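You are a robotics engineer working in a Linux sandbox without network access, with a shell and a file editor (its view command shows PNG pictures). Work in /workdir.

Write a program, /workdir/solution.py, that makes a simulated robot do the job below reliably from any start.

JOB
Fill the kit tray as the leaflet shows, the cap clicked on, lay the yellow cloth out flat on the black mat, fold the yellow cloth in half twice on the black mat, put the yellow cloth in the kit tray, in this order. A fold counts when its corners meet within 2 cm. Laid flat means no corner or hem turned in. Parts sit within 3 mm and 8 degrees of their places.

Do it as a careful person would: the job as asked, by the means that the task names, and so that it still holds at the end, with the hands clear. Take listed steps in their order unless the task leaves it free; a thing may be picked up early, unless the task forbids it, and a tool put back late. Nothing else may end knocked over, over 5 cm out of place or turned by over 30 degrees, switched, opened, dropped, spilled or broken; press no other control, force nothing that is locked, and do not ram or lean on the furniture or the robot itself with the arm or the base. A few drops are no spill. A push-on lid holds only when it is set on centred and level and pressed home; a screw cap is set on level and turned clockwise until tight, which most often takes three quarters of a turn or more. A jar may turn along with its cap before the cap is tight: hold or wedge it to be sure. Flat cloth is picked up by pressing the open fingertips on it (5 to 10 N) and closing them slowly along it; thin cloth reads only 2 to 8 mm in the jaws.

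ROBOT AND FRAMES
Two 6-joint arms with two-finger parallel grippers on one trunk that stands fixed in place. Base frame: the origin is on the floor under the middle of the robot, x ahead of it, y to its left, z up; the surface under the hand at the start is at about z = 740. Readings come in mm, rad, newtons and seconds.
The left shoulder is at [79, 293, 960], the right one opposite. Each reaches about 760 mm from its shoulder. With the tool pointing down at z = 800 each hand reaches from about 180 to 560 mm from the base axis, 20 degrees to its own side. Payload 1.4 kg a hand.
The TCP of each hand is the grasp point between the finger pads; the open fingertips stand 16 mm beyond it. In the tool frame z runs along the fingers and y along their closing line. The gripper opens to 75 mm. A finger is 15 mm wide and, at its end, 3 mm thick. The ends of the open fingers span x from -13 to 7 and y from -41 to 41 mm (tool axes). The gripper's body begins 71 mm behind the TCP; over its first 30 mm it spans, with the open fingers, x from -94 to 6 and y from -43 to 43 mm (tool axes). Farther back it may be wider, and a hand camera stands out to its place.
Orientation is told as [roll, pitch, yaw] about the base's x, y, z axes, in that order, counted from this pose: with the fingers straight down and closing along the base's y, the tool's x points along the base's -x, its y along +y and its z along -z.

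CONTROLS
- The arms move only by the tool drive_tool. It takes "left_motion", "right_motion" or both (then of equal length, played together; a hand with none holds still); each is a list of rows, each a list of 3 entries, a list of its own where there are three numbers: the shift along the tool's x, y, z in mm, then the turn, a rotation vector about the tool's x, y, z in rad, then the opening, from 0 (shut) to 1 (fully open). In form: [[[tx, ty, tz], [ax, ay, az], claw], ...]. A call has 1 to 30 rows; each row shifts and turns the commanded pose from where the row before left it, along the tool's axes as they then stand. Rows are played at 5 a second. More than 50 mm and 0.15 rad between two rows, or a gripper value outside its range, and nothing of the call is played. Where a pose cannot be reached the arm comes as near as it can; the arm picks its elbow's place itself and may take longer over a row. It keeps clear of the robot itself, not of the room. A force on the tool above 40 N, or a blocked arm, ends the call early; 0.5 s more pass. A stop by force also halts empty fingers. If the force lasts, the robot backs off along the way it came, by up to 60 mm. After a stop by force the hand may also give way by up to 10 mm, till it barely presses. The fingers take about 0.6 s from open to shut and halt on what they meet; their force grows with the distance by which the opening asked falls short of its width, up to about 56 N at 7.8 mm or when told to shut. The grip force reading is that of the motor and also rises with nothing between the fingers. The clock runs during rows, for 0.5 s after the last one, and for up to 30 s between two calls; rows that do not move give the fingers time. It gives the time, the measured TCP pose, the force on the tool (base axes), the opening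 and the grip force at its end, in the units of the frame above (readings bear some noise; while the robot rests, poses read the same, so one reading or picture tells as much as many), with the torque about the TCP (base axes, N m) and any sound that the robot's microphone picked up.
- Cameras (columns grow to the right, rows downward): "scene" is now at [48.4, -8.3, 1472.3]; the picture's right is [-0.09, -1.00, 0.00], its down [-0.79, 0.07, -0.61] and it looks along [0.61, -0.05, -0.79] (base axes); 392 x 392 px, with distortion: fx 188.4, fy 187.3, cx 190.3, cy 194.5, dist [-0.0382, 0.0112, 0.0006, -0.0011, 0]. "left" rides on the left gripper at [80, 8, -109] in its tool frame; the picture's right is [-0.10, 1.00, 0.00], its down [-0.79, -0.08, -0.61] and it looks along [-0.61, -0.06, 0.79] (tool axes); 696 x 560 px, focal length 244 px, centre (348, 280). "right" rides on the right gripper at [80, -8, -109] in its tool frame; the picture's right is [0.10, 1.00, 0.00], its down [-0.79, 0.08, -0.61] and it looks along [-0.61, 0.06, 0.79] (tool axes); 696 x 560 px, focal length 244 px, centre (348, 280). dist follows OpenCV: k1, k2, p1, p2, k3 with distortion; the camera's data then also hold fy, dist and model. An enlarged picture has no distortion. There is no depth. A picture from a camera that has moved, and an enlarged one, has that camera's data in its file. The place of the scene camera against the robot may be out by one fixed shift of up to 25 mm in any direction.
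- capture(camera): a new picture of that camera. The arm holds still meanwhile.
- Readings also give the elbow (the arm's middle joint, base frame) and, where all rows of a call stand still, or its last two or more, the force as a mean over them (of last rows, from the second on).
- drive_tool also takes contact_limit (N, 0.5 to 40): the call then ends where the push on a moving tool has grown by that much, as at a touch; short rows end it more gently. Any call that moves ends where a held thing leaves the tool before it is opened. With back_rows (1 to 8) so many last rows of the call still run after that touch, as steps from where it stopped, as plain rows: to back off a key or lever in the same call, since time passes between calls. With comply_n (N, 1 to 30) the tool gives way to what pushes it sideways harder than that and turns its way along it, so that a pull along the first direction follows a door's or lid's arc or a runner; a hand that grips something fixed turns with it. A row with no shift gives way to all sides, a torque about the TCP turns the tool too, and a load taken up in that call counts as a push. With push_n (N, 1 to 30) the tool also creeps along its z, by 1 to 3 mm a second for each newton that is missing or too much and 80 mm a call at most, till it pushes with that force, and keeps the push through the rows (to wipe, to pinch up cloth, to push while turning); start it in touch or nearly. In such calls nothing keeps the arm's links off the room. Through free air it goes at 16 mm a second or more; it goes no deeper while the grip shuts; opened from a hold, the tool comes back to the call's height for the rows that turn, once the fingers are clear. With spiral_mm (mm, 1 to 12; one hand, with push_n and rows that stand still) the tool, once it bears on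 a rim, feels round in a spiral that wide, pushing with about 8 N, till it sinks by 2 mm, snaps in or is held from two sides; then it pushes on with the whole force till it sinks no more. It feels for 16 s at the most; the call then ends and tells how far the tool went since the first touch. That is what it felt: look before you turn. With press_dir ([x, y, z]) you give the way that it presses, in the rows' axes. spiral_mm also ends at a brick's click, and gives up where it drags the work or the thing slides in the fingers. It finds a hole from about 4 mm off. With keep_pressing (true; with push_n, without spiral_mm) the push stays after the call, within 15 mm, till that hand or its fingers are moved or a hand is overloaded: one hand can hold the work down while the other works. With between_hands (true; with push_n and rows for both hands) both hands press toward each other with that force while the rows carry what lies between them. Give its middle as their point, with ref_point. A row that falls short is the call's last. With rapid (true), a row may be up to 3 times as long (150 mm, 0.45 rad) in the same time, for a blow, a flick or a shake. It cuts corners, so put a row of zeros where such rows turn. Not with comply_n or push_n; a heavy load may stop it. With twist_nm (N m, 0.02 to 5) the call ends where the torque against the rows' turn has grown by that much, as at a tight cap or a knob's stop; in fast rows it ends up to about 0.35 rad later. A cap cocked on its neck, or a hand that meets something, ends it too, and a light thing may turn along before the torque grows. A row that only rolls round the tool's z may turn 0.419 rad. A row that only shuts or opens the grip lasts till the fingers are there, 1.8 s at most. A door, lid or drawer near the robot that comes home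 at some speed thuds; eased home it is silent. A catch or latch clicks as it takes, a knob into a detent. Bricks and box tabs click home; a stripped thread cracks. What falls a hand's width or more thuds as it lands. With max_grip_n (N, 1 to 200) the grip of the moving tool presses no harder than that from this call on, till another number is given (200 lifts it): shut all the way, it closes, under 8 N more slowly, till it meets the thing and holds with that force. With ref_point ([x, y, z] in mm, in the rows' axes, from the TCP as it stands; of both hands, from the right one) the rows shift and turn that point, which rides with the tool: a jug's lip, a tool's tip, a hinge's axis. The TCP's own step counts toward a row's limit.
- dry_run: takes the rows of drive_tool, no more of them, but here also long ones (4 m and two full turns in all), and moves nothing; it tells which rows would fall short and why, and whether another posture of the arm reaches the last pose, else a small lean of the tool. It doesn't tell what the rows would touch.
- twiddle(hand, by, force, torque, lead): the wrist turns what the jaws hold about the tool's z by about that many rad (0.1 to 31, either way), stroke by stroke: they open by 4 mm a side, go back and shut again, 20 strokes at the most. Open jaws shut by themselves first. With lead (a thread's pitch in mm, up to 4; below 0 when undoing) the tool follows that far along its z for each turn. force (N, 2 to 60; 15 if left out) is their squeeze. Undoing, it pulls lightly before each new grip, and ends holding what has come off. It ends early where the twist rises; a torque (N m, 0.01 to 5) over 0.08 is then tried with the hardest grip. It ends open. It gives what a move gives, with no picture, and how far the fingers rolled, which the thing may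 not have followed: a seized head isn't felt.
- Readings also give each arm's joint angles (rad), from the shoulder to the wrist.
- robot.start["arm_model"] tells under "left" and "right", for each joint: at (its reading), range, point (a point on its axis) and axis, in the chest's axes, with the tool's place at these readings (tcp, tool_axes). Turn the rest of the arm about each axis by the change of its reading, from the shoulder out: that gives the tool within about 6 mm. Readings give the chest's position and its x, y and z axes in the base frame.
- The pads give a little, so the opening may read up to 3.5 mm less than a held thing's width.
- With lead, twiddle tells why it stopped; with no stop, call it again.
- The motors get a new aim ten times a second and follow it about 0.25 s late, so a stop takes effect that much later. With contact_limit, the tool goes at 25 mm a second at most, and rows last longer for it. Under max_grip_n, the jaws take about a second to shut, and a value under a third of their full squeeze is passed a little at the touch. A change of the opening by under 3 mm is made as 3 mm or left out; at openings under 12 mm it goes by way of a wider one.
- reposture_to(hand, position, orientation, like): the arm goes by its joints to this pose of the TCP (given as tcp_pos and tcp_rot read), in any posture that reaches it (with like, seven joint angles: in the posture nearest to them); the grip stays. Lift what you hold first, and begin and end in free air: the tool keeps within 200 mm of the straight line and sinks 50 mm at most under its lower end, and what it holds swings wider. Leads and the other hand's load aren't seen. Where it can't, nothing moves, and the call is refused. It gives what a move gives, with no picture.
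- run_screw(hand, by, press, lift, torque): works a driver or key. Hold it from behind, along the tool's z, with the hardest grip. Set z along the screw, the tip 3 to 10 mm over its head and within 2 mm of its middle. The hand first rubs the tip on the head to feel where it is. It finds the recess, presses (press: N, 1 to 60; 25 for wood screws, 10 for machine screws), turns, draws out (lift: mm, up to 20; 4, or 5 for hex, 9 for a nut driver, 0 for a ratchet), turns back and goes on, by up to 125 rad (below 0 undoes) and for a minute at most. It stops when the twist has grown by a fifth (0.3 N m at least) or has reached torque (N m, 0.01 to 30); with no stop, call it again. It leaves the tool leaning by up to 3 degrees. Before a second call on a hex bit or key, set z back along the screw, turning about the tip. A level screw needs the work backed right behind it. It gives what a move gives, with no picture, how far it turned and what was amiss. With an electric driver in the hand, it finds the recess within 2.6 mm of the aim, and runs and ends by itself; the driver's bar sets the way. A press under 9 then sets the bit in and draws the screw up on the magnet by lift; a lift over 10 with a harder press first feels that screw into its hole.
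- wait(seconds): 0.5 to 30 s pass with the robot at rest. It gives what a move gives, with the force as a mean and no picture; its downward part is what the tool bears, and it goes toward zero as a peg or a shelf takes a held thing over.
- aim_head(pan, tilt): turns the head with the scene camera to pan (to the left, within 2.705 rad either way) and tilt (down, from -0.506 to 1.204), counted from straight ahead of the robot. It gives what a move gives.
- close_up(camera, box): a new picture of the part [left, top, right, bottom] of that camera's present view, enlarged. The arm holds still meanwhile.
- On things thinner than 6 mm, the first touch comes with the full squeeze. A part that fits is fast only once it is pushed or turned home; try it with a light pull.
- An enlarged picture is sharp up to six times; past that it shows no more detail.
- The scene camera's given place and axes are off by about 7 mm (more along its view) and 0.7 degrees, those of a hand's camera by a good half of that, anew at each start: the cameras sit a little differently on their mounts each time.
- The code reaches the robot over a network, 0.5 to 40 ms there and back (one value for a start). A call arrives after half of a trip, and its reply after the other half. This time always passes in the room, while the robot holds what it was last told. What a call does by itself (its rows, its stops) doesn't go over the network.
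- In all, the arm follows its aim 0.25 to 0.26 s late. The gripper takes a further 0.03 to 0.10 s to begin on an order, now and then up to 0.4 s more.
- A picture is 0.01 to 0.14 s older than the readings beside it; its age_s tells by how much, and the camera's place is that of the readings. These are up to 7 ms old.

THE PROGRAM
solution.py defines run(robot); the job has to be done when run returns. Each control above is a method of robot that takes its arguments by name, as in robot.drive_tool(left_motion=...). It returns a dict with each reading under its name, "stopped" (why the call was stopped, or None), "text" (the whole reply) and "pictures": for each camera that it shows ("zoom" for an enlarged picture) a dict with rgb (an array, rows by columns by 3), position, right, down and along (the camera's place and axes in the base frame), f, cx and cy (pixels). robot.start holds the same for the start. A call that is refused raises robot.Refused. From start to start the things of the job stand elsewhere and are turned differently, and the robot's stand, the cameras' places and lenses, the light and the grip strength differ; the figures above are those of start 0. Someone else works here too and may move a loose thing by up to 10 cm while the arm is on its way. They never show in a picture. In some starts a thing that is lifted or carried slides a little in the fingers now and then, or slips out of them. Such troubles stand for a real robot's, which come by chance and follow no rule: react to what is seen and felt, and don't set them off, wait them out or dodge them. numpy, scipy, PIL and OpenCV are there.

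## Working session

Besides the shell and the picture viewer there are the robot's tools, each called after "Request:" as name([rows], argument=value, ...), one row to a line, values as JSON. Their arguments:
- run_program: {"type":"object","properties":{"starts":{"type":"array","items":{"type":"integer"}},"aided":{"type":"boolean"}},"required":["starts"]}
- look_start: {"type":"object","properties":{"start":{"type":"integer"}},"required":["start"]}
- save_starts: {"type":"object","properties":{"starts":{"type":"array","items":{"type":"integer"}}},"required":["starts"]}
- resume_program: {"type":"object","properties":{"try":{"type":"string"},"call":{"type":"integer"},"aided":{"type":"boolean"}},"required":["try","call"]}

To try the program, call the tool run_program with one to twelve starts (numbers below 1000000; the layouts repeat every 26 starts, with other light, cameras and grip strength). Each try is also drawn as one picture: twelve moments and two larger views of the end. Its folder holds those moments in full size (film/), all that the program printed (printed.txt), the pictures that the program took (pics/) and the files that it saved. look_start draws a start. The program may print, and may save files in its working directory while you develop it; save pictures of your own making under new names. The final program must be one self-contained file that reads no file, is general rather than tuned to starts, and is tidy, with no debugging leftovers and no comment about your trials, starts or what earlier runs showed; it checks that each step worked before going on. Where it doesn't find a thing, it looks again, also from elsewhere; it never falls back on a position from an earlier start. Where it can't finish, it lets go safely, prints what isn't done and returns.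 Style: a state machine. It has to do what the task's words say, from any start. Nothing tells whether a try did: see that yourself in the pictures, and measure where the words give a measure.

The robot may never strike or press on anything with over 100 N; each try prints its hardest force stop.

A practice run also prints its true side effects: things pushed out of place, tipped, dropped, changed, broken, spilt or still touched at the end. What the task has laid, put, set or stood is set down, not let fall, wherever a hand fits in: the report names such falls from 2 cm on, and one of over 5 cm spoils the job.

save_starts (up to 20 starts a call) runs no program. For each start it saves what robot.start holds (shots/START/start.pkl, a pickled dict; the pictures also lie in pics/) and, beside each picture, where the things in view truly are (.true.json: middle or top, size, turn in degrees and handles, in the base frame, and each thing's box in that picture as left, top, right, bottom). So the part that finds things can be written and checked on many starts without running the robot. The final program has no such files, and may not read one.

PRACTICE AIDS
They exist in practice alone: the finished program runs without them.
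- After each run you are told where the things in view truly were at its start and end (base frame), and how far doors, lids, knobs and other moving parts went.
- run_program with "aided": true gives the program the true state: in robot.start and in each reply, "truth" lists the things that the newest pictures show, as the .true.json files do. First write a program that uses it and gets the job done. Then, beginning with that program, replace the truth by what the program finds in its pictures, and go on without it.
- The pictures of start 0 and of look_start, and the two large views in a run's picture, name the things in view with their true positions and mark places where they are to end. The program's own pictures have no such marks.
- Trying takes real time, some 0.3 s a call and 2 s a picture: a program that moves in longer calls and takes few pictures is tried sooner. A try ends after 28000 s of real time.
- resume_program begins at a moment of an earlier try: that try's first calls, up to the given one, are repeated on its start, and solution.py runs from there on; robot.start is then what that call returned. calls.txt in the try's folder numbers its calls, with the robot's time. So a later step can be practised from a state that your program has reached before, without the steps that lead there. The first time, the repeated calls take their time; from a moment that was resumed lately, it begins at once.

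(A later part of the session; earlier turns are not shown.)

```bash
cd /workdir; cat runs/174_start146/log.txt | cut -c1-200 | sed -n 90,150p | uniq -c; ls runs/174_start143/film; cat src/59_parts.py
```

```text
      1 brush insert right tilt 0.5 [563. -75. 744.]
      1    sight brush [ 3.9 -1.1 -0.2]
      1    gap 19.2 miss [ 3.  -1.1  0.1]
      1    in hand [-0.7  0.9  2.1] [-0.2 -0.4  0.1] [np.float64(0.92), np.float64(0.74)]
      1    hole [ 0.7 -5.7] 3.1 0.93
      1    hole [ 0.5 -5.1] 3.2 0.92
      1    lined up 3 [ 0.1 -0.2] height 4.7
      1    dipped 16.0 [-0.7 -1.5 -3. ] [1.8 1.2 3.3]
      1    hole [ 0.6 -5.7] 2.8 0.93
      1    in hand [ 0.2  0.  -0.6] [-0.1 -0.3  0. ] [np.float64(0.76), np.float64(0.65)]
      1    by touch [-3.8  0.1  0. ] moved [-2.3  0.9  2.4]
      1    hole [ 1.2 -5.5] 4.0 0.86
      1    hole [ 0.6 -5.3] 3.1 0.94
      1    lined up 0 [0.3 0.5] height 12.4
      1    dipped 16.0 [ 1.3  0.7 -0.9] [-5.3 -2.4  5.9]
      1    hole [ 0.6 -5.3] 2.3 0.94
      1    in hand [-0.2  0.2  1.1] [-0.1 -0.8  0. ] [np.float64(0.71), np.float64(0.48)]
      1    by touch [1.3 1.  0. ] moved [-0.9  0.3  0.9]
      1    hole [ 0.3 -3.9] 3.8 0.86
      1    hole [-0.6 -4.4] 3.2 0.93
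      1    lined up 3 [-0.3  0.3] height 6.8
      1    dipped 16.0 [-0.  -0.5 -0.7] [4.8 2.9 7.1]
      1    hole [ 0.5 -5.8] 2.7 0.91
      1    in hand [-0.4 -0.   0.5] [-0.  -0.6  0. ] [np.float64(0.78), np.float64(0.7)]
      1    by touch [-1.5  0.9  0. ] moved [-0.6  0.2  0.7]
      1    hole [ 1.1 -4.8] 3.8 0.88
      1    hole [ 1.1 -5.8] 3.6 0.92
      1    lined up 9 [-0.4 -0.2] height 5.3
      1    dipped 5.5 [-1.5 -0.4 -6. ] [0.9 0.5 1.8]
      1    in 1.6 [1.3 0.8 0.4] 0
      1 STATE survey 385.3 18 502
      1 STATE fill 391.6 19 510
      1 tube insert left tilt 0.6 [524. -37. 744.]
      1    sight tube [-0.5 -2.6  0.4]
      1    gap 24.8 miss [-1.5  1.2 -2.3]
      1    in hand [-2.1 -0.6  1.4] [ 0.1 -2.7 -0.1] [np.float64(0.78), np.float64(0.71)]
      1    hole [1.2 3.4] 0.3 0.95
      1    hole [0.8 3.1] 0.1 0.96
      1    lined up 5 [0.2 0.3] height 6.1
      1    dipped 16.0 [ 0.2 -0.6 -2.7] [-8.8  6.5  3.1]
      1    hole [1.1 2.5] -0.2 0.98
      1    in hand [ 0.1  0.  -0.9] [ 0.  -0.9 -0. ] [np.float64(0.96), np.float64(0.76)]
      1    by touch [-2.6  0.3  0. ] moved [-1.9  0.6  1.8]
      1    hole [1.3 2.4] 1.5 0.96
      1    hole [1.6 3.5] 0.2 0.96
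      1    lined up 9 [0.1 0.4] height 6.0
      1    dipped 16.0 [-0.8  0.3 -7.9] [-1.1  1.3 -0.7]
      1    in 0.9 [ 0.3 -0.7  1.4] 0
      1 STATE survey 443.5 20 571
      1 STATE place_tray 450.8 20 578
      1    tray seen [-0.7 -1.4] 0.71
      1    wall 2.8 [ 3.2  2.  -0.5]
      1 STATE survey 468.8 20 599
      1    FORGET brush
      7    peeked brush None
00_0s.png
01_43s.png
02_120s.png
03_197s.png
04_312s.png
05_491s.png
06_755s.png
07_940s.png
08_1161s.png
09_1437s.png
10_1966s.png
11_2192s.png


# ---------------------------------------------------------------- handling the parts

class Hold:
    """A way for an arm to hold a part: the hand's axes, and the TCP's place against the part's foot."""

    def __init__(self, arm, part, pose, axes, offset):
        self.arm, self.part, self.pose, self.axes, self.offset = arm, part, pose, axes, offset


class PartHands:
    """Picks up the parts, stands them on the bench, and puts them in their places."""

    TILTS = np.r_[np.arange(-9, 11) * 0.1, 1.1, 1.15, 1.2, 1.23]
    STAND_OFF = 70.0

    def __init__(self, rig, bench):
        self.rig, self.bench = rig, bench
        self.part = self.inside = None

    def holds(self, arm, part, pose, rise):
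        """For each tilt of the hand against the part: the cost (inf if there is none), axes and offset of the best hold."""
        foot, axis = pose
        swings = np.arange(-9, 10) * 0.2 if axis[2] > 0.7 else np.zeros(2)
        facings = at(towards(heading(foot[:2] - arm.base) + swings), -TABLE_Z) if axis[2] > 0.7 else np.array([UP, -UP])
        tilts = self.TILTS[:, None, None]
        x, z = -facings * np.cos(tilts) - axis * np.sin(tilts), facings * np.sin(tilts) - axis * np.cos(tilts)
        axes = np.stack([x, np.cross(z, x), z], -1)
        # The fingertips stay above the foam; the flattest holds, for far parts, take them high up and by the fingertips.
        along = (3 if part is CAP else Tray.FOAM - Tray.FLOOR + 5) + TIP * np.cos(tilts) + 10 * np.abs(np.sin(tilts))
        position = foot + np.where(tilts > 1.05, axis * min(part.height - 10, 60) - z * 9, axis * along)
        position = position + UP * np.maximum(tcp_for(at([0, 0], 3), axes) - position, 0)
        outward = at(unit(foot[:2] - arm.base), -TABLE_Z) * np.where(tilts > 1.05, 2, 6)
        stations = np.array([position + outward, position + outward + UP * rise, position - z * self.STAND_OFF])
        room = arm.rough_joints(stations, axes)[1].min(0)
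        good, clear = room > 0.08, np.zeros(room.shape)
        ignore = (part.name, "foam", "near rim", "far rim") + ("spray",) * (part is CAP and rise > 30)
        clear[good] = self.rig.clearance(stations[:, good], axes[good], ignore, skim=8, gap=2 * part.radius + 22).min(0)
        cost = 0.06 * swings ** 2 + 0.04 / np.maximum(room, 0.01) + 3 / np.maximum(clear, 0.1)
        cost = np.where(good & (clear > 5), cost, np.inf)
        best = np.arange(len(cost)), self.rig.varied(cost).argmin(1)
        return cost[best] + 0.5 * (self.TILTS - 0.25) ** 2, axes[best], position[best] - foot

    def plan(self, part, source, target, rise):
        """The cost and the holds at both ends for taking a part from one pose to another with one hand."""
        best = (np.inf, None, None)
        for arm in self.rig.arms:
            ends = [self.holds(arm, part, source, 25), self.holds(arm, part, target, rise)]
            cost = ends[0][0] + ends[1][0]
            i = self.rig.varied(cost).argmin()
            if cost[i] < best[0]:
                best = (cost[i], *(Hold(arm, part, pose, end[1][i], end[2][i]) for pose, end in zip((source, target), ends)))
        return best

    def seat_cost(self, part, tray):
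        """How awkward it is, at best, to put the part in its place in a tray that stands so."""
        return min(self.holds(arm, part, tray.seat(part), 40)[0].min() for arm in self.rig.arms)

    def free_spots(self, part):
        """Places on and behind the mat where a part can stand well apart from everything else."""
        spots = self.rig.mat.world(np.stack(grid(np.arange(-110, 241, 50), np.arange(-150, 151, 50)), -1))
        gaps = [norm(np.maximum(np.abs(frame.local(spots)) - half, 0))
                for name, (frame, half, _) in self.rig.obstacles.items() if name != part.name]
        gaps.append(norm(spots[:, None] - self.bench.cloth).min(1))
        return spots[np.min(gaps, 0) > 50]

    def plan_relay(self, part, spots, target):
        """Like plan, by way of that one of the spots from which the part is best taken on to the target."""
        source, best = self.bench.poses[part], (np.inf, None, None)
        for xy in spots:
            cost, *holds = self.plan(part, source, (at(xy), UP), 25)
            if cost < 2 * best[0]:
                cost = 0.3 * cost + min(self.plan(part, (at(xy), UP), target, 40)[0], 10 + norm(xy - target[0][:2]) / 100)
                best = min(best, (cost + norm(xy - source[0][:2]) / 3000, *holds), key=lambda option: option[0])
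        return best

    def sight(self, hold):
        """Look at the part from before it; its pose, or None."""
        arm, part = hold.arm, hold.part
        around = np.vstack([part.hull(*hold.pose) + np.r_[offset, 0] for offset in box_corners([18, 18])])
        return (self.bench.spot(part, self.rig.hand_zoom(arm, around), hold.pose[0], 35)
                or self.bench.spot(part, self.rig.hand_view(arm), hold.pose[0]))

    def pick(self, hold):
        """True if the hand has lifted the part."""
        rig, arm, part, axes = self.rig, hold.arm, hold.part, hold.axes
        back, opening = axes[:, 2] * self.STAND_OFF, (2 * part.radius + 22) / FULL_GAP
        rig.park(rig.other(arm))
        rig.swing({arm: rig.joint_path(arm, [(hold.pose[0] + hold.offset - back, axes)])[0]}, claws={arm: opening})
        pose = self.sight(hold)
        log('   sight', part.name, pose and (pose[0] - hold.pose[0]).round(1))
        if pose is None or norm(pose[0] - hold.pose[0]) > 20 or pose[1] @ hold.pose[1] < 0.97:
            return False
        position = pose[0] + hold.offset
        position = next((position - axes[:, 2] * short for short in (0, 3) if arm.reach((position - axes[:, 2] * short, axes), 0.03) is not None),
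                        position - axes[:, 2] * 6)
        rig.line(arm, (position - back * 0.7, axes), (position - back * 0.2, axes), step=12)
        rig.line(arm, (position, axes), step=7)
        rig.settle(arm, within=3)
        rig.grip({arm: 0}, 7, max_grip_n=30)
        hand = arm.pose
        log('   gap', arm.gap, 'miss', (hand[0] - position).round(1))
        self.part = part
        if abs(arm.gap - 2 * part.radius + 1) > 4:
            self.release(arm)
            return False
        self.bench.put(part, None)
        self.take_in(arm, ((pose[0] - hand[0]) @ hand[1] * [1, 0, 1], unit(pose[1] @ hand[1] * [1, 0, 1])))
        return rig.shift(arm, UP * 25, step=8)

    def take_in(self, arm, inside):
        """Note the part's pose in the tool's axes."""
        self.inside, arm.load = inside, self.part.balls(*inside)

    def held(self, hand):
        return hand[0] + hand[1] @ self.inside[0], hand[1] @ self.inside[1]

    def hand_for(self, axes, pose):
        """The hand's pose, with about these axes, that brings the held part to this pose."""
        axis = axes @ self.inside[1]
        axes = rot(unit(np.cross(axis, pose[1])) * np.arccos(np.clip(axis @ pose[1], -1, 1))) @ axes
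        return pose[0] - axes @ self.inside[0], axes

    def measure(self, arm, part):
        """See how the part sits in the fingers; gives the picture, or None if the part is not there."""
        view = self.rig.hand_zoom(arm, part.hull(*self.held(arm.pose)), 20)
        hand, (foot, axis) = view.hand, self.inside
        grip = -(foot @ axis)

        def pose(x):
            turned = rot([x[4], x[3], 0]) @ axis
            return hand[0] + hand[1] @ (foot + (axis - turned) * grip + x[:3]), hand[1] @ turned

        slips = np.array([np.r_[axis * down + np.cross([0, 1, 0], axis) * out, turn, 0]
                          for down, out, turn in zip(*grid(np.arange(-6, 19, 3), np.arange(-6, 7, 3), np.arange(-3, 4) * 0.1))])
        scores = part.scores(view, *map(np.array, zip(*map(pose, slips))))
        fits = [part.fit(view, lambda x: pose(slip + x), [2.5, 0.4, 2.5, 0.03, 0.005], 4) for slip in (np.zeros(5), slips[scores.argmax()])]
        (seen, direction), share = fits[int(fits[1][1] > fits[0][1] + 0.15)]
        log('   in hand', ((seen - hand[0]) @ hand[1] - foot).round(1), np.degrees(np.cross(axis, direction @ hand[1])).round(1), [round(f[1], 2) for f in fits]); SNAP(view, part.name)
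        if share < 0.4:
            return None
        self.take_in(arm, ((seen - hand[0]) @ hand[1], direction @ hand[1]))
        return view

    def release(self, arm):
        rig = self.rig
        arm.relax()
        rig.grip({arm: arm.claw}, 1)
        rig.grip({arm: (2 * self.part.radius + 20) / FULL_GAP}, 4, max_grip_n=200)
        self.part, arm.load = None, np.empty((0, 4))
        position, axes = arm.goal
        rig.line(arm, (position - axes[:, 2] * self.STAND_OFF, axes), step=12)

    def bring(self, hold, height):
        """Carry the part to this height above its new place; False if it was lost on the way."""
        rig, arm = self.rig, hold.arm
        rig.swing({arm: rig.joint_path(arm, [self.hand_for(hold.axes, (hold.pose[0] + UP * height, hold.pose[1]))])[0]}, step=25)
        return arm.gap > 2 * hold.part.radius - 6

    def set_down(self, hold):
        rig, arm, part = self.rig, hold.arm, hold.part
        if not self.bring(hold, 25):
            return False
        self.measure(arm, part)
        rig.line(arm, self.hand_for(hold.axes, (hold.pose[0] + UP * 8, hold.pose[1])), step=8)
        rig.line(arm, self.hand_for(hold.axes, (hold.pose[0] - UP * 5, hold.pose[1])), step=3)
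        self.bench.put(part, (at(self.held(arm.pose)[0]), hold.pose[1]))
        self.release(arm)
        return True

    def put_aside(self, arm):
        """Stand the held part on the nearest free spot that the hand can serve."""
        self.rig.lift(arm, 25)
        position, axes = arm.pose
        for xy in sorted(self.free_spots(self.part), key=lambda spot: norm(spot - position[:2])):
            for turn in heading(xy - arm.base) - heading(axes[:2, 2] - axes[:2, 0]) + np.array([0, 0.5, -0.5, 1, -1]):
                there, turned = self.hand_for(rot_z(turn) @ axes, (at(xy), UP))
                stations = there + np.array([0 * UP, UP * 30, -turned[:, 2] * self.STAND_OFF])
                if self.rig.allows(arm, stations, np.array([turned] * 3), clear=4, skim=8).all():
                    return self.set_down(Hold(arm, self.part, (at(xy), UP), turned, None))
        return False

    def mouth(self, arm, part):
        """The middle of the rim that the held part has to pass, as the hand's camera shows it, or None."""
        rig, tray = self.rig, self.bench.tray
        if part is CAP:
            foot, axis = self.bench.poses[SPRAY]
            view = rig.hand_zoom(arm, SPRAY.hull(foot + axis * 12, axis))
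            view.hide(CAP.hull(*self.held(view.hand)))
            view.hide(at(foot[:2] + box_corners([19, 19]), 18), 0)
            (seen, axis), share = SPRAY.fit(view, lambda x: (foot + x[:3], rot([x[3], x[4], 0]) @ UP), [6, 6, 3, 0.015, 0.015], 8)
            log('   spray', (seen - foot).round(1), np.degrees(axis[:2]).round(1), round(share, 2)); SNAP(view)
            return seen + axis * COLLAR if share > 0.4 else None
        view = rig.hand_zoom(arm, tray.foam_corners())
        for other, place in [(part, self.held(view.hand)), *self.bench.poses.items()]:
            view.hide(other.hull(*place), 3)
        seen, rise, share = tray.fitted(view, 10, 3)
        log('   hole', (seen.hole(part.name) - tray.hole(part.name)).round(1), round(rise, 1), round(share, 2)); SNAP(view)
        return at(seen.hole(part.name), Tray.FOAM + rise) if share > 0.35 else None

    def landing(self, q, arm, height):
        """Where the held part's foot comes to a height if the shoulder alone lowers it, and how each joint moves that point."""
        position, tool, axes, points = arm.true_chain(q)
        foot = self.held((position, tool))[0]
        slopes = np.cross(axes, foot - points)
        fall = slopes[1] / slopes[1, 2]
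        return foot + fall * (height - foot[2]), (slopes - np.outer(slopes[:, 2], fall))[:, :2], slopes[1, 2]

    def hover(self, hold, mouth, height):
        """Come down to this height, to where the shoulder alone would lower the part on to the mouth."""
        arm = hold.arm
        point = mouth + UP * height
        point = point + mouth - self.landing(self.rig.joint_path(arm, [self.hand_for(hold.axes, (point, UP))])[0], arm, mouth[2])[0]
        above, low = (self.hand_for(hold.axes, (point + UP * rise, UP)) for rise in (8, 0))
        self.rig.line(arm, *[above] * (arm.reach(above, 0.0) is not None), low, step=5)

    def dip(self, arm, mouth, depth):
        """Line the part up over the mouth and lower it by the shoulder alone; True once it is in by this depth."""
        rig = self.rig
        for n in range(16):
            point, slopes, _ = self.landing(arm.q, arm, mouth[2])
            turns = np.zeros(6)
            turns[[0, 3]] = np.linalg.solve(slopes[[0, 3]].T, (mouth - point)[:2])
            turns *= np.abs(turns) * norm(slopes) > 0.5 + 0.02 * n
            if not turns.any():
                break
            arm.nudge(turns)
            rig.grip({arm: arm.claw}, 1)
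        point, _, lever = self.landing(arm.q, arm, mouth[2])
        log('   lined up', n, (point - mouth)[:2].round(1), 'height', round(self.held(arm.pose)[0][2] - mouth[2], 1))
        start = np.r_[arm.aim[0], arm.q[1], arm.aim[2:]]
        height = self.held(arm.pose)[0][2] - mouth[2]
        for below in np.arange(depth - 2, depth + 13, 3.5):
            end = start - np.eye(6)[1] * (height + below) / lever
            rig.play({arm: np.linspace(arm.aim, end, 2 + int(abs((end - arm.aim)[1] * lever) / 4))[1:]})
            if self.held(arm.pose)[0][2] < mouth[2] - depth:
                break
        log('   dipped', below, (self.held(arm.pose)[0] - mouth).round(1), arm.force); TRUTH(G['part'])
        return self.held(arm.pose)[0][2] < mouth[2] - depth

    def gauge(self, arm, part):
        """With the part resting on the rim, its distance from the camera can be told exactly."""
        mouth, view = self.mouth(arm, part), self.measure(arm, part)
        if mouth is None or view is None:
            return False
        foot = self.held(view.hand)[0]
        ray = foot + unit((view.position - foot) * [1, 1, 0]) * part.radius - view.position
        foot = foot + ray * np.clip((mouth[2] - foot[2]) / ray[2], -0.06, 0.06)
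        log('   by touch', (foot - mouth).round(1), 'moved', (foot - self.held(view.hand)[0]).round(1))
        self.take_in(arm, ((foot - view.hand[0]) @ view.hand[1], self.inside[1]))
        return True

    def insert(self, hold):
        """Set the part lightly on its hole, or the cap on the spray, with a better aim each time, until it goes home."""
        rig, arm, part = self.rig, hold.arm, hold.part
        G['part'] = part
        depth, height = (COLLAR - CAP_SEAT, 18) if part is CAP else (Tray.FOAM - Tray.FLOOR, 8)
        if not self.bring(hold, depth + height + 10) or self.measure(arm, part) is None:
            return False
        for lead in (0, 0, 0, 1.2, -1.2, 0, 2.2, -2.2, 0):
            mouth = self.mouth(arm, part)
            if mouth is not None:
                self.hover(hold, mouth, height)
                mouth = self.mouth(arm, part)
            if mouth is None:
                return False
            mouth = mouth + unit((mouth - arm.camera(arm.pose)[0]) * [1, 1, 0]) * lead
            if part is CAP:
                self.dip(arm, mouth + UP * 10, 1)
            if self.dip(arm, mouth, 4) and self.press_home(arm, part, mouth[2] - depth):
                self.bench.put(part, self.bench.seat(part))
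                self.release(arm)
                return True
            found = self.gauge(arm, part)
            arm.relax()
            rig.lift(arm, height + 10 + max(mouth[2] - self.held(arm.pose)[0][2], 0))
            if not found:
                return False
        return False

    def press_home(self, arm, part, level):
        """True if the part goes down to its seat; the cap is pressed until it snaps on."""
        rig, snaps = self.rig, self.rig.snaps
        arm.relax()
        rig.shift(arm, UP * (level - 2 - self.held(arm.pose)[0][2]), step=4)
        log('   in', round(self.held(arm.pose)[0][2] - level, 1), arm.force, rig.snaps - snaps)
        for force in (6, 10, 15, 22) if part is CAP else (3, 6):
            if rig.snaps > snaps or part is not CAP and self.held(arm.pose)[0][2] < level + 2.5:
                break
            rig.play({arm: np.linspace(arm.aim, arm.q + arm.give(arm.q, -UP * force), 4)[1:]})
            log('   pressed', force, round(self.held(arm.pose)[0][2] - level, 1), arm.force, rig.snaps - snaps)
        TRUTH(part)
        return rig.snaps > snaps if part is CAP else self.held(arm.pose)[0][2] < level + 8


class Drag:
    """A way for an arm to slide the tray to a target, holding it by a wall of its bed."""

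    WALLS = ([([x, y], np.pi / 2) for x in (-92.5, 92.5) for y in (-95, -65, -35, -5)]
             + [([x, -122.5], 0.0) for x in (-60, -20, 20, 60)])
    OPENING = 30.0

    def __init__(self, rig, bench, target):
        self.rig, self.target, self.cost, tray = rig, target, np.inf, bench.tray
        self.trays = [Tray(tray.xy + (target.xy - tray.xy) * share, tray.yaw + wrap(target.yaw - tray.yaw) * share)
                      for share in np.linspace(0, 1, 6)]
        index, turns, tilts = grid(range(len(self.WALLS)), [0, np.pi], np.arange(-8, 9) * 0.1)
        spots, along = (np.array(values)[index] for values in zip(*self.WALLS))
        axes = np.array([hand_axes(tray.yaw + along + turns, tilts) for tray in self.trays])
        positions = tcp_for(np.array([at(tray.world(spots), 13) for tray in self.trays]), axes)
        loose = [part.name for part in PARTS if not part.name in rig.obstacles or (np.abs(tray.local(rig.obstacles[part.name][0].xy)) > Tray.HALF).any()]
        clear = np.minimum(rig.clearance(positions[0], axes[0], ["bed", "near rim", "far rim", "end rim"] + loose, skim=10, gap=self.OPENING),
                           rig.clearance(positions[-1], axes[-1], [*tray.obstacles(), *(part.name for part in PARTS)], skim=10, gap=self.OPENING))
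        for arm in rig.arms:
            room = np.minimum(*(arm.rough_joints(positions - axes[..., 2] * back, axes)[1].min(0) for back in (-8, 60)))
            cost = np.where((room > 0.1) & (clear > 8), 0.5 * tilts ** 2 + 0.08 / np.maximum(room, 0.01) + 3 / np.maximum(clear, 1), np.inf)
            cost += np.maximum(45 - norm(tray.world(spots)[:, None] - bench.cloth).min(1), 0) / 30
            if cost.min() < self.cost:
                self.cost, self.arm = cost.min(), arm
                self.poses = list(zip(positions[:, cost.argmin()], axes[:, cost.argmin()]))

    def sweeps(self, part, xy):
        """Whether the tray or the hand would come near the part if it stood at these places."""
        balls = Arm.hand_balls(self.OPENING)
        centres = np.vstack([position + balls[:, :3] @ axes.T for position, axes in self.poses])
        beyond = np.stack(np.broadcast_arrays(norm(xy[..., None, :] - centres[:, :2]) - part.radius, centres[:, 2] - TABLE_Z - part.height), -1)
        by_hand = (norm(np.maximum(beyond, 0)) - np.tile(balls[:, 3], len(self.poses))).min(-1)
        by_tray = np.min([norm(np.maximum(np.abs(tray.local(xy)) - Tray.HALF, 0)) for tray in self.trays], 0) - part.radius
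        return np.minimum(by_hand, by_tray) < 22

    def run(self):
        """True if the hand got hold of the wall and slid it all the way."""
        rig, arm = self.rig, self.arm
        position, axes = self.poses[0]
        rig.park(rig.other(arm))
        rig.swing({arm: rig.joint_path(arm, [(position - axes[:, 2] * 60, axes)])[0]}, claws={arm: self.OPENING / FULL_GAP})
        view = rig.hand_zoom(arm, self.trays[0].foam_corners())
        seen, _, share = self.trays[0].fitted(view, 12, 3)
        offset = seen.world(self.trays[0].local(position)) - position[:2]
        log('   tray seen', offset.round(1), round(share, 2)); SNAP(view)
        if norm(offset) > 15 and share > 0.35:
            return False
        rig.line(arm, (position, axes), step=8)
        rig.settle(arm, within=3)
        rig.grip({arm: 0}, 7, max_grip_n=45)
        log('   wall', arm.gap, (arm.pose[0] - position).round(1))
        done = 2 < arm.gap < 9 and rig.line(arm, *self.poses[1:], step=8)
        arm.relax()
        rig.grip({arm: self.OPENING / FULL_GAP}, max_grip_n=200)
        rig.shift(arm, -arm.goal[1][:, 2] * 60, step=12)
        return done
```

View /workdir/runs/174_start143/film.png

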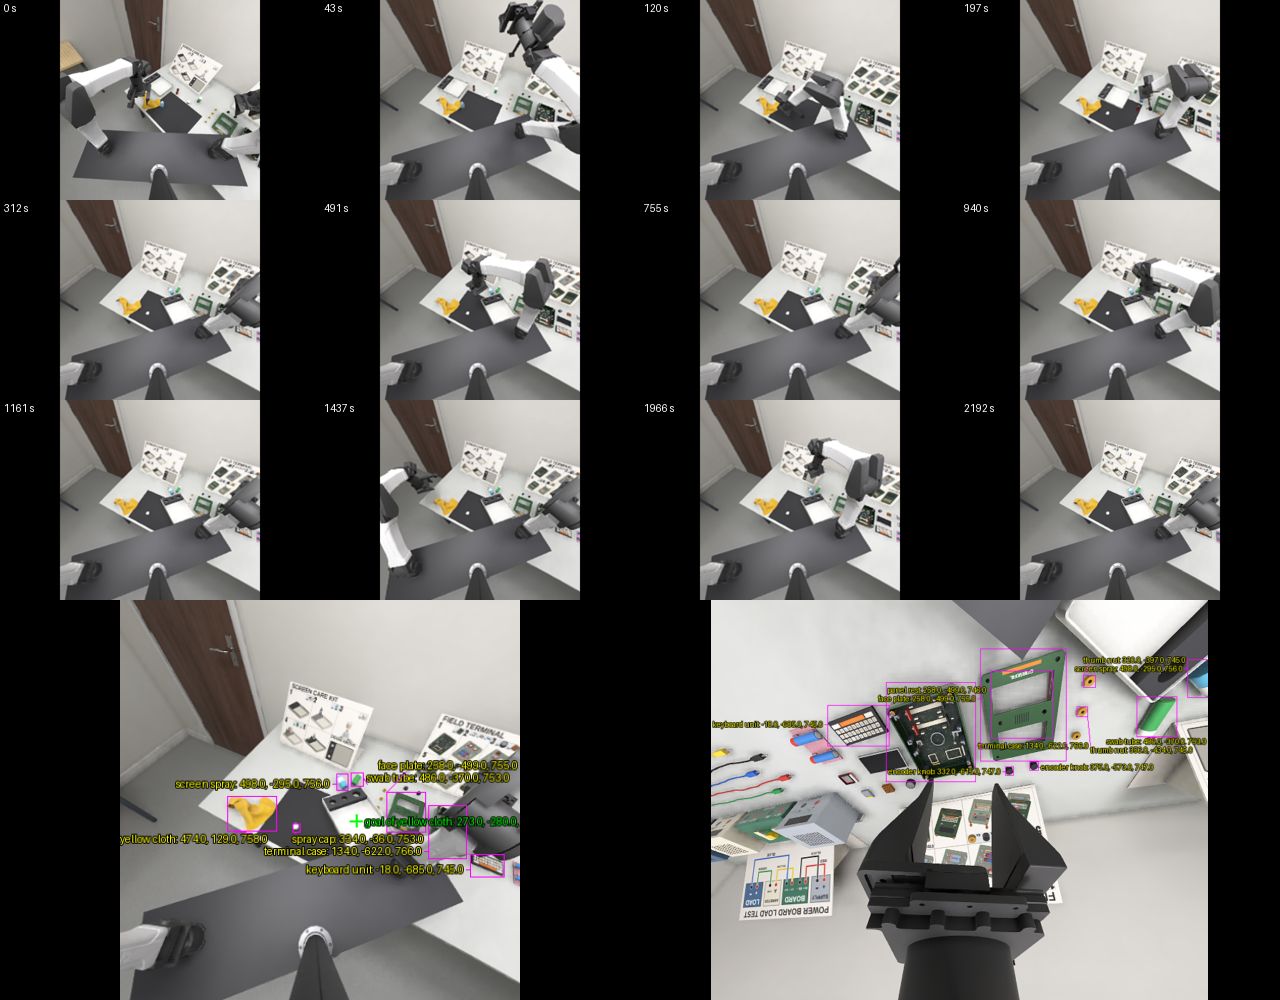

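```bash
cd /workdir; ls runs/174_start143 | head -40; grep -n "" runs/174_start143/calls.txt | sed -n 1,3p | cut -c1-200; cat dev/dbg.py | head -120
```

```text
calls.txt
film
film.png
log.txt
pics
printed.txt
solution.py
spy.txt
1:1 0.8 s reposture_to
2:2 1.5 s reposture_to
3:3 5.2 s drive_tool

import pickle, time, os
np.set_printoptions(linewidth=200, suppress=True, precision=2)
_LOG = []
def log(*a):
    with open('log.txt', 'a') as f:
        print(*a, file=f)
def save_state(rig, name, **extra):
    pickle.dump(dict(arms=[{k: v for k, v in a.__dict__.items() if k != 'lens'} for a in rig.arms], mat=(rig.mat.xy, rig.mat.yaw), scene=rig.scene, scene_error=rig.scene_error, **extra), open(name, 'wb'))
def load_state(robot, name):
    d = pickle.load(open(name, 'rb')); rig = Rig.__new__(Rig); rig.robot = robot; rig.arms = []
    for a in d['arms']:
        arm = Arm.__new__(Arm); arm.__dict__.update(a); arm.measure_links(); arm.load = np.empty((0, 4)); arm.lens = View(pickle.load(open('/workdir/shots/%d/start.pkl' % int(name.split('start')[-1].split('/')[0]), 'rb'))['pictures'][arm.name]); arm.friction = a.get('friction', np.array([3.0, 11.0, 7.0, 5.0, 6.0, 4.0]) / 1000); arm.update(robot.start); arm.rest_here(); arm.claw = 0 if arm.gap < 12 else arm.gap / 75; rig.arms.append(arm)
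    rig.left, rig.right = rig.arms; rig.mat = Frame(*d['mat']); rig.scene = d['scene']; rig.scene_error = d['scene_error']; rig.reply = robot.start; rig.snaps = 0; rig.obstacles = {}; rig.variety, rig.chance = 0.0, np.random.default_rng(0)
    return rig, d
def vdump(v):
    d = dict(v.__dict__); d['rgb'] = v.rgb.astype(np.uint8); d.pop('gray'); d = {k: x for k, x in d.items() if k in ('rgb','f','centre','position','axes','hidden','hand','q')}
    return d
def vload(d):
    v = View.__new__(View); v.__dict__.update(d); v.rgb = v.rgb.astype(np.float32); v.gray = v.rgb.mean(2); return v
def truth_frame(rig, truth):
    m = [t for t in truth if t['name'] == 'black mat'][0]
    F = Frame(m['top'][:2], np.radians(m['yaw'] + 90))
    return lambda p: np.concatenate([rig.mat.world(F.local(np.array(p, float))), np.array(p, float)[..., 2:]], -1)
def thing(truth, name, key='centre'):
    return next((t for t in truth if t['name'] == name and key in t), None)
class Spy:
    """logs every call with whatever its reply says beyond the readings"""
    def __init__(s, robot): s._r = robot; s.start = robot.start; s.Refused = robot.Refused; s.n = 0; s.truth = None
    def __getattr__(s, name):
        fn = getattr(s._r, name)
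        def call(**kw):
            rep = fn(**kw); s.n += 1
            keys = ('clock', 'left_', 'right_', 'chest', 'head pan', 'truth')
            txt = ' | '.join(l for l in rep.get('text', '').split('\n') if l.strip() and not l.startswith(keys))
            a = {k: (len(v) if k.endswith('motion') else v) for k, v in kw.items() if k != 'press_dir'}
            with open('spy.txt', 'a') as f:
                print(s.n, rep.get('clock'), name, a, rep.get('stopped') or '', ' | '.join(t for t in txt.split(' | ') if 'joints allow' not in t)[:600] if name not in ('capture', 'close_up') else '', [rep.get(h + k) for h in HANDS if h + '_motion' in kw for k in ('_tcp_pos', '_finger_gap', '_contact_force')], file=f)
            return rep
        return call
def guard(fn):
    def run(robot):
        import traceback
        try: fn(robot)
        except Exception: log('CRASH', traceback.format_exc()[-700:])
    return run
```

```bash
cd /workdir; cat src/58_bench.py; cat src/80_job.py
```

```text
# ---------------------------------------------------------------- what stands where

class Bench:
    """Keeps track of the tray, the parts and the cloth, and tells the rig what to keep clear of."""

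    TILES = [(60, -110), (60, 110), (240, -110), (240, 110), (-90, -110), (-90, 110), (240, 340), (-20, 340), (60, -300)]

    def __init__(self, rig):
        self.rig, self.tray, self.cloth = rig, None, None
        self.poses, self.views = {}, []
        self.publish()

    def publish(self):
        mat = self.rig.mat
        boxes = {"back of the bench": (Frame(mat.world([650, 100]), mat.yaw), np.array([300, 600]), 300),
                 "side of the bench": (Frame(mat.world([100, -565]), mat.yaw), np.array([270, 300]), 45)}
        boxes.update({part.name: part.obstacle(*pose) for part, pose in self.poses.items()})
        if self.tray is not None:
            boxes.update(self.tray.obstacles())
        self.rig.obstacles = boxes

    def put(self, part, pose):
        self.poses.pop(part, None)
        if pose is not None:
            self.poses[part] = pose
        self.publish()

    def on_bench(self, xy):
        return (np.abs(self.rig.mat.local(xy) - [130, 60]) < [305, 460]).all(-1)

    def seat(self, part):
        """Where the part belongs."""
        if part is CAP:
            foot, axis = self.poses[SPRAY]
            return foot + axis * CAP_SEAT, axis
        return self.tray.seat(part)

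    def seated(self, part):
        known = part in self.poses and (part is not CAP or self.seated(SPRAY))
        return known and norm(self.poses[part][0] - self.seat(part)[0]) < 3

    def wide_view(self):
        return self.rig.scene_view(at(self.rig.mat.world([130, 110] + box_corners([290, 400]))))

    def look_at_tray(self):
        """True if the scene camera shows the tray; what sits in it goes along with it."""
        before = self.tray
        inside = [part for part in self.poses if self.seated(part)] if before else []
        for rough in (before, None):
            rough = rough or find_tray(self.wide_view(), self.rig.mat)
            if rough is not None:
                view = self.rig.scene_view(rough.foam_corners())
                for part in inside:
                    view.hide(part.hull(at(rough.world(before.local(self.poses[part][0])), self.poses[part][0][2] - TABLE_Z), UP))
                tray, _, share = rough.fitted(view)
                if share > 0.5:
                    self.move_tray(tray)
                    return True
        return False

    def check_seats(self):
        """Forget where those parts are that do not stand in the tray as they should."""
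        inside = [part for part in PARTS if self.seated(part) and part is not CAP]
        view = inside and self.rig.scene_view(np.vstack([self.tray.foam_corners() + UP * height for height in (0, 70)]))
        for part in inside:
            if not self.stands_right(part, view):
                self.put(part, None); log('   FORGET', part.name)

    def move_tray(self, tray):
        inside = [part for part in PARTS if self.tray and self.seated(part)]
        self.tray = tray
        for part in inside:
            self.poses[part] = self.seat(part)
        self.publish()

    def spot(self, part, view, near=None, within=130.0):
        """The pose of a loose part in a picture, or None."""
        if part is CAP:
            for other, pose in self.poses.items():
                if other is not CAP:
                    view.hide(other.hull(*pose))

        def allowed(xy):
            outside = (np.abs(self.tray.local(xy)) > Tray.HALF + 5).any(-1)
            return self.on_bench(xy) & outside & (near is None or norm(xy - near[:2]) < within)

        return part.find(view, allowed)

    def tile(self, xy, half=130):
        return self.rig.scene_view(np.vstack([at(xy[:2] + box_corners([half, half]), height) for height in (0, 60)]))

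    def look_for(self, parts):
        """Find these loose parts with the scene camera, or else with the hands' cameras; gives those that none shows."""
        tiles, views = [self.rig.mat.world(tile) for tile in self.TILES], {}
        for part in sorted(parts, key=lambda part: part is CAP):
            last = self.poses.get(part)
            order = range(len(tiles)) if last is None else np.argsort(norm(tiles - last[0][:2]))
            self.put(part, None)
            for i in order:
                if i not in views:
                    views[i] = self.tile(tiles[i])
                rough = self.spot(part, views[i])
                pose = rough and self.spot(part, self.tile(rough[0], 70), rough[0], 40)
                if pose:
                    self.put(part, pose)
                    break
        away = unit(self.cloth.mean(0) - self.rig.scene["position"][:2])
        for xy in [self.cloth[(self.cloth @ away).argmax()], self.cloth.mean(0), *tiles]:
            missing = [part for part in parts if part not in self.poses]
            view = missing and self.rig.peek(at(xy + box_corners([90, 90])), enlarged=True)
            for part in missing if view else ():
                self.put(part, self.spot(part, view)); log('   peeked', part.name, self.poses.get(part))
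        return [part for part in parts if part not in self.poses]

    def stands_right(self, part, view):
        """Whether the part's colour keeps within the outline that it has when it is in its place."""
        foot, axis = self.poses[part]
        rings = [foot + axis * height + at(towards(np.arange(12) * np.pi / 6) * (part.radius + out), -TABLE_Z)
                 for out, over in ((3, 4), (22, 22)) for height in (0, part.bands[-1][1] + over)]
        inner, outer = (view.covered(np.vstack(pair)) for pair in (rings[:2], rings[2:]))
        coloured = (part.tone(view) > 0.5) & outer
        return (coloured & ~inner).sum() <= 0.15 * coloured.sum() + 20

    def cloth_unmoved(self):
        """Whether the scene camera shows the cloth's edge where it was seen last."""
        view = self.rig.scene_view(np.vstack([at(self.cloth + offset) for offset in box_corners([14, 14])]))
        inward = left_of(unit(np.roll(self.cloth, -4, 0) - np.roll(self.cloth, 4, 0)))
        pixels = view.project(at(np.array([self.cloth + inward * 7, self.cloth - inward * 7]), 4))
        inner, outer = sample(yellowness(view.rgb), pixels)[:, view.sees(pixels).all(0)] > 0.6
        log('   unmoved', (outer | ~inner).sum(), len(inner))
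        return (outer | ~inner).sum() < 0.5 * len(inner) + 30

    def look_at_cloth(self, height=3.0, closely=False):
        """True if the cameras show the cloth; closely, a hand's camera fills in what the scene camera does not show."""
        rig = self.rig
        rough = cloth_outline([self.wide_view()], height, rig.mat.world([0, 130]), 420, 3)[0]
        if rough is None or not closely:
            self.cloth = rough
            return rough is not None
        views = self.views = [rig.scene_view(np.vstack([at(rough + offset, height) for offset in box_corners([14, 14])]))]; G['view'] = views[0]
        while True:
            self.cloth, cut = cloth_outline(views, height, (rough.min(0) + rough.max(0)) / 2, np.ptp(rough, axis=0).max() / 2 + 70, 0.7)
            if self.cloth is None or len(cut) == 0 or len(views) > 2:
                return self.cloth is not None
            view = rig.peek(at(cut[np.argsort(cut[:, 0])[len(cut) // 2]] + box_corners([55, 55]))); log('   peek', len(cut), cut.mean(0), view is not None)
            if view is None:
                return True
            views.append(view); G['peek'] = view


# ---------------------------------------------------------------- the job, as a state machine

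class Job:
    """Each state is a method that does one step, checks it, and names the next state."""

    STEPS = 160             # how many steps the job may take
    PATIENCE = 12           # how many of them may go wrong in a row

    def __init__(self, robot):
        self.rig = Rig(robot)
        self.bench = self.parts = self.cloth = self.home = self.stand = None
        self.sheet = self.fold = self.facing = None
        self.troubles, self.clearings, self.widest, self.towed = 0, 0, 0.0, False
        self.begin("flatten")

    def run(self, state="calibrate"):
        reason = "it takes too many steps"
        for _ in range(self.STEPS):
            log('STATE', state, self.rig.reply["clock"], round(time.process_time()), round(time.time() - G.setdefault('t0', time.time())))
            try:
                following = getattr(self, state)()
                self.troubles *= state in ("survey", "flatten")
            except Exception as trouble:
                log('TROUBLE', trouble, *([] if isinstance(trouble, Trouble) else [__import__('traceback').format_exc()[-600:]]))
                following, self.troubles = "survey" if self.bench else "calibrate", self.troubles + 1
                self.rig.variety += 0.3
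                    self.let_go()
                if self.troubles >= self.PATIENCE:
                    reason = trouble
                    break
            state = following
            if state == "done":
                return
            self.let_go()
        print(f"Stopped in the step '{state}', as {reason}. Not done: {', '.join(self.left_to_do())}.")

    def left_to_do(self):
        steps = [f"putting the {part.name} in its place" for part in PARTS if not (self.bench and self.bench.seated(part))]
        steps += ["laying the cloth out flat", "folding it twice"] * (self.stage == "flatten")
        return steps + ["putting the cloth in the tray"]

    def let_go(self):
        """Set down what the hands hold, and take them out of the way."""
        rig = self.rig
        if self.cloth is not None:
            self.cloth.let_go()
        for arm in rig.arms:
            arm.relax()
            if len(arm.load) and not (arm.gap > 12 and self.parts.put_aside(arm)):
                self.parts.release(arm)
        rig.park(*rig.arms)

    def calibrate(self):
        rig = self.rig
        rig.park(*rig.arms)
        rig.locate_mat()
        for arm in rig.arms:
            rig.locate_fingers(arm)
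            rig.calibrate(arm)
            rig.park(arm)
        self.bench = Bench(rig)
        self.parts, self.cloth = PartHands(rig, self.bench), FoldHands(rig, self.bench)
        return "survey"

    def survey(self):
        """Look where the tray and the loose parts are now."""
        bench = self.bench
        self.rig.park(*self.rig.arms)
        if not bench.look_at_tray() or not bench.look_at_cloth():
            raise Trouble("the tray or the cloth is not in view")
        bench.check_seats()
        missing = bench.look_for([part for part in PARTS if not bench.seated(part)])
        if missing and self.troubles and self.clearings < 2:
            return "clear"
        if missing:
            raise Trouble(f"the {missing[0].name} is not in view")
        loose = [part for part in PARTS if not bench.seated(part)]
        if not loose:
            if self.home and bench.tray.is_at(self.home):
                self.home = None
            return self.stage if bench.tray.is_at(self.tray_place()) else "place_tray"
        if self.crowded(loose[0]) and self.clearings < 2:
            return "clear"
        return "fetch_tray" if max(self.parts.seat_cost(part, bench.tray) for part in loose) > 0.65 else "fill"

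    def crowded(self, part):
        """Whether the cloth lies so near the part that a finger would catch it."""
        xy = self.bench.poses[part][0][:2]
        return cv2.pointPolygonTest(self.bench.cloth.astype(np.float32), tuple(xy), True) > -part.radius - 8

    def clear(self):
        """Draw the cloth away from a part that it may hide, or from the one that is to be picked up next."""
        bench, mat = self.bench, self.rig.mat
        self.clearings += 1
        if all(part in bench.poses for part in PARTS):
            xy = next(bench.poses[part][0][:2] for part in PARTS if not bench.seated(part))
        else:
            xy = bench.cloth.mean(0) + np.array([100, -100]) @ mat.axes
        plan = self.cloth.plan_clearing(xy); log('   clear', xy, bool(plan))
        if plan is not None:
            self.cloth.shove(*plan)
        return "survey"

    def slide_tray(self, drag):
        """Move one part out of the tray's way or, if there is none, slide the tray; True in that case."""
        bench, parts = self.bench, self.parts
        if drag.cost == np.inf:
            raise Trouble("no hand can slide the tray")
        for part in PARTS:
            if not bench.seated(part) and drag.sweeps(part, bench.poses[part][0][:2]):
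                spots = parts.free_spots(part)
                spots = spots[~drag.sweeps(part, spots) & (np.abs(drag.target.local(spots)) > Tray.HALF + 60).any(-1)]
                self.move_part(*parts.plan_relay(part, spots, drag.target.seat(part))[1:], parts.set_down)
                return False
        if not drag.run():
            raise Trouble("the tray did not follow the hand")
        bench.move_tray(drag.target)
        return True

    def move_part(self, source, target, finish):
        if source is None:
            raise Trouble("no hand can take a part where it has to go")
        log(source.part.name, finish.__name__, source.arm.name, 'tilt', round(np.arccos(-source.axes[2, 2]), 2), target.pose[0].round()); G['arm'] = source.arm
        if not self.parts.pick(source):
            raise Trouble(f"the {source.part.name} was not picked up")
        if not finish(target):
            raise Trouble(f"the {source.part.name} did not get to its place")
        self.rig.variety = 0.0

    def fetch_tray(self):
        """Slide the tray along the bench until the hands reach its holes with ease."""
        rig, tray = self.rig, self.bench.tray
        self.home = self.home or tray
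        options = []
        obstacles, rig.obstacles = rig.obstacles, {}
        for offset in np.stack(grid([0, -25], np.arange(-240, 241, 40)), -1):
            target = Tray(tray.xy + offset @ rig.mat.axes, tray.yaw)
            if rig.mat.local(target.hull())[:, 1].max() < 460:
                cost = max(self.parts.seat_cost(part, target) for part in PARTS)
                options.append((cost + norm(offset) / 1000 + 0.1 * (offset[0] != 0), target))
        rig.obstacles = obstacles
        target = min(options, key=lambda option: option[0])[1]
        log('fetch', rig.mat.local(target.xy) - rig.mat.local(tray.xy))
        if norm(target.xy - tray.xy) < 1:
            return "fill"
        self.slide_tray(Drag(rig, self.bench, target))
        return "survey"

    def fill(self):
        """Put the next part in its place, or nearer to it."""
        bench, parts = self.bench, self.parts
        part, *others = [part for part in PARTS if not bench.seated(part)]
        cost, *holds = parts.plan(part, bench.poses[part], bench.seat(part), 40)
        if cost > 0.85:
            relay_cost, *relay = parts.plan_relay(part, parts.free_spots(part), bench.seat(part))
            log('relay', cost, relay_cost)
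            if min(cost, relay_cost) == np.inf and others:
                # Another part stands in the hand's way: the nearest goes first.
                place = bench.poses[part][0]
                other = min(others, key=lambda other: norm(bench.poses[other][0] - place))
                spots = parts.free_spots(other)
                relay_cost, *relay = parts.plan_relay(other, spots[norm(spots - place[:2]) > 280], bench.tray.seat(other))
            if relay_cost < cost - 0.1:
                self.move_part(*relay, parts.set_down)
                return "survey"
        self.move_part(*holds, parts.insert)
        return "survey"

    def off_mat(self, tray):
        mat = self.rig.mat
        overlap = MAT_HALF[1] + 25 - mat.local(tray.hull())[:, 1].min()
        return tray if overlap < 35 else Tray(tray.xy + mat.axes[1] * overlap, tray.yaw)

    def tray_place(self):
        """Where the filled tray is to stand: where it was found, but off the mat and in reach until the cloth is in it."""
        home = self.home or self.bench.tray
        return home if self.stage == "inspect" else self.stand or self.off_mat(home)

    def place_tray(self):
        self.home = self.home or self.bench.tray
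        self.slide_tray(Drag(self.rig, self.bench, self.tray_place()))
        return "survey"

    def look_at_cloth(self, height, yaw):
        self.rig.park(*self.rig.arms)
        if not self.bench.look_at_cloth(height, closely=True):
            raise Trouble("the cloth is not in view")
        self.sheet, self.cloth.untouched = Sheet(self.bench.cloth, yaw), True
        SHOW(self.sheet, name=self.stage)
        return self.sheet

    def begin(self, stage):
        """Go on to a stage of the cloth's handling, which is taken up again after a trouble."""
        self.stage, self.strokes = stage, 0
        return stage

    def on_mat(self, sheet):
        return (np.abs(self.rig.mat.local(sheet.corners)) < MAT_HALF - 3).all()

    def flatten(self):
        """Choose by the cloth's outline what it needs next to lie flat on the mat."""
        hands, sheet = self.cloth, self.look_at_cloth(3, self.rig.mat.yaw)
        hands.lanes = hands.lanes or hands.find_lanes()
        gained = sheet.area > self.widest + 2500 or sheet.open
        self.widest, self.rig.variety = max(sheet.area, self.widest - 1500), 0.0 if gained else min(self.rig.variety + 0.15, 1.0)
        if (np.abs(self.bench.tray.bed.local(sheet.outline.mean(0))) < 95).all():
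            return "take_out"
        if sheet.flat and self.on_mat(sheet):
            return "halve"
        return "smooth" if sheet.open and self.strokes < 4 else "lay_out"

    def smooth(self):
        """Roll out a tucked corner, or press the corners down and square the cloth up."""
        hands, sheet = self.cloth, self.sheet
        self.strokes += 1
        plan = sheet.nicks.max() > 14 and hands.plan_roll(sheet, sheet.nicks.argmax())
        log('   roll', bool(plan))
        if not plan and (sheet.nicks.max() < 9 or self.strokes == 1):
            plan = hands.plan_smoothing(sheet, hands.lanes[0][0])
        log('   stroke', plan and (round(plan[0], 2), [(self.rig.mat.local(t[0]).round(), (t[-1] - t[0]).round()) for t in plan[1].values()]))
        if not plan:
            return "lay_out"
        hands.hints, hands.tried = [], []
        hands.shove(*plan[1:])
        return "flatten"

    def lay_out(self):
        """Lift the cloth by two of its corners, or by one, and lay it out again."""
        hands, sheet = self.cloth, self.sheet
        self.strokes = 0
        corners = hands.corners_of(sheet, self.bench.views)
        grabs = hands.grabs_of(sheet, corners, self.bench.views[0])
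        plan = hands.best_grab(grabs)
        worth, best = plan[0].worth if plan else 0.0, grabs[0].worth if grabs else 0.0
        SHOW2(corners, grabs, plan)
        towing = worth < 0.6 * best and best > 0.2 and not self.towed and not sheet.open and hands.plan_tow(grabs[0])
        self.towed = bool(towing)
        if towing:
            held = hands.tow(*towing)
        elif worth > 0.1:
            held = hands.lay_by_pair(*plan)
        else:
            beliefs = self.rig.varied([corner.belief for corner in corners])
            trailing = next(filter(None, (hands.plan_trail(corners[i]) for i in np.argsort(-beliefs))), None)
            held = hands.trail(*trailing) if trailing else hands.fetch(sheet.outline.mean(0))
        if not held:
            raise Trouble("the cloth was not held by its corners")
        return "flatten"

    def take_out(self):
        """Bring cloth that lies badly in the tray back on to the mat."""
        bed = self.bench.tray.bed
        del self.rig.obstacles["bed"]
        if not self.cloth.fetch(bed.world(np.clip(bed.local(self.sheet.outline.mean(0)), -50, 50))):
            raise Trouble("the cloth did not come out of the tray")
        return "survey"

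    def halve(self):
        """Make the first fold."""
        plan = self.cloth.plan_halving(self.sheet.corners, self.bench.tray.bed)
        if plan is None:
            return "smooth" if self.strokes < 4 else "lay_out"
        self.fold = plan[-1]
        log('   halve', self.rig.mat.local(self.fold.hem.loose).round(), self.fold.hem.along.round(2), self.fold.arm.name, 'turn', round(plan[2], 2))
        if not self.cloth.halve(*plan):
            raise Trouble("the cloth was not held on its middle line")
        return "quarter"

    def quarter(self):
        """Make the second fold."""
        hem = self.fold.hem
        if not self.cloth.quarter(self.fold):
            raise Trouble("the second fold did not take both layers")
        self.facing = heading(hem.along)
        return self.begin("pack")

    def pack(self):
        """Check the folds, and put the cloth in the tray or shove it to where it can be gripped for that."""
        hands, bed, sheet = self.cloth, self.bench.tray.bed, self.look_at_cloth(5, self.facing)
        if not sheet.quartered or not self.on_mat(sheet) or self.strokes > 7:
            return self.begin("flatten")
        self.strokes, self.facing = self.strokes + 1, sheet.frame.yaw
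        ends = self.fold.hem.pad()[1]
        plan = hands.plan_packing(sheet.frame, sheet.corners, ends, bed)
        if plan is None or plan.cost > 0.5 + 0.3 * self.strokes:
            found = hands.plan_shove(sheet.frame, ends, bed)
            log('   shove', plan and round(plan.cost, 2), found and (round(found[0], 2), self.rig.mat.local(found[1].xy), round(wrap(found[1].yaw - sheet.frame.yaw), 2), [a.name for a in found[2][0]]))
            if found is not None:
                self.facing = found[1].yaw
                hands.shove(*found[2])
                return "pack"
        if plan is None:
            return "turn_tray"
        if hands.deliver(plan):
            self.begin("inspect")
        return "survey"

    def turn_tray(self):
        """Find how the tray has to stand for a hand to lay the folded cloth in it."""
        bench, tray = self.bench, self.bench.tray
        for nearer, turn in ((40, 0), (30, 0.45), (30, 0.8), (30, -0.45), (30, -0.8), (100, 0)):
            stand = self.off_mat(Tray(tray.xy - self.rig.mat.axes[0] * nearer, tray.yaw + turn))
            bench.move_tray(stand)
            found = self.cloth.plan_shove(self.sheet.frame, self.fold.hem.pad()[1], stand.bed)
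            bench.move_tray(tray)
            if found and Drag(self.rig, bench, stand).cost < np.inf:
                self.stand = stand; log('   stand', nearer, turn)
                return "place_tray"
        self.begin("flatten")
        raise Trouble("no hand can lay the folded cloth in the tray")

    def inspect(self):
        """Check that the cloth lies folded in the tray."""
        bed = self.bench.tray.bed
        sheet = self.look_at_cloth(9, bed.yaw)
        log('   bed', bed.local(sheet.corners).round().tolist(), np.abs(bed.local(sheet.outline)).max(0).round())
        return "done" if sheet.area < 21500 and (np.abs(bed.local(sheet.outline)) < 102).all() else self.begin("flatten")
```

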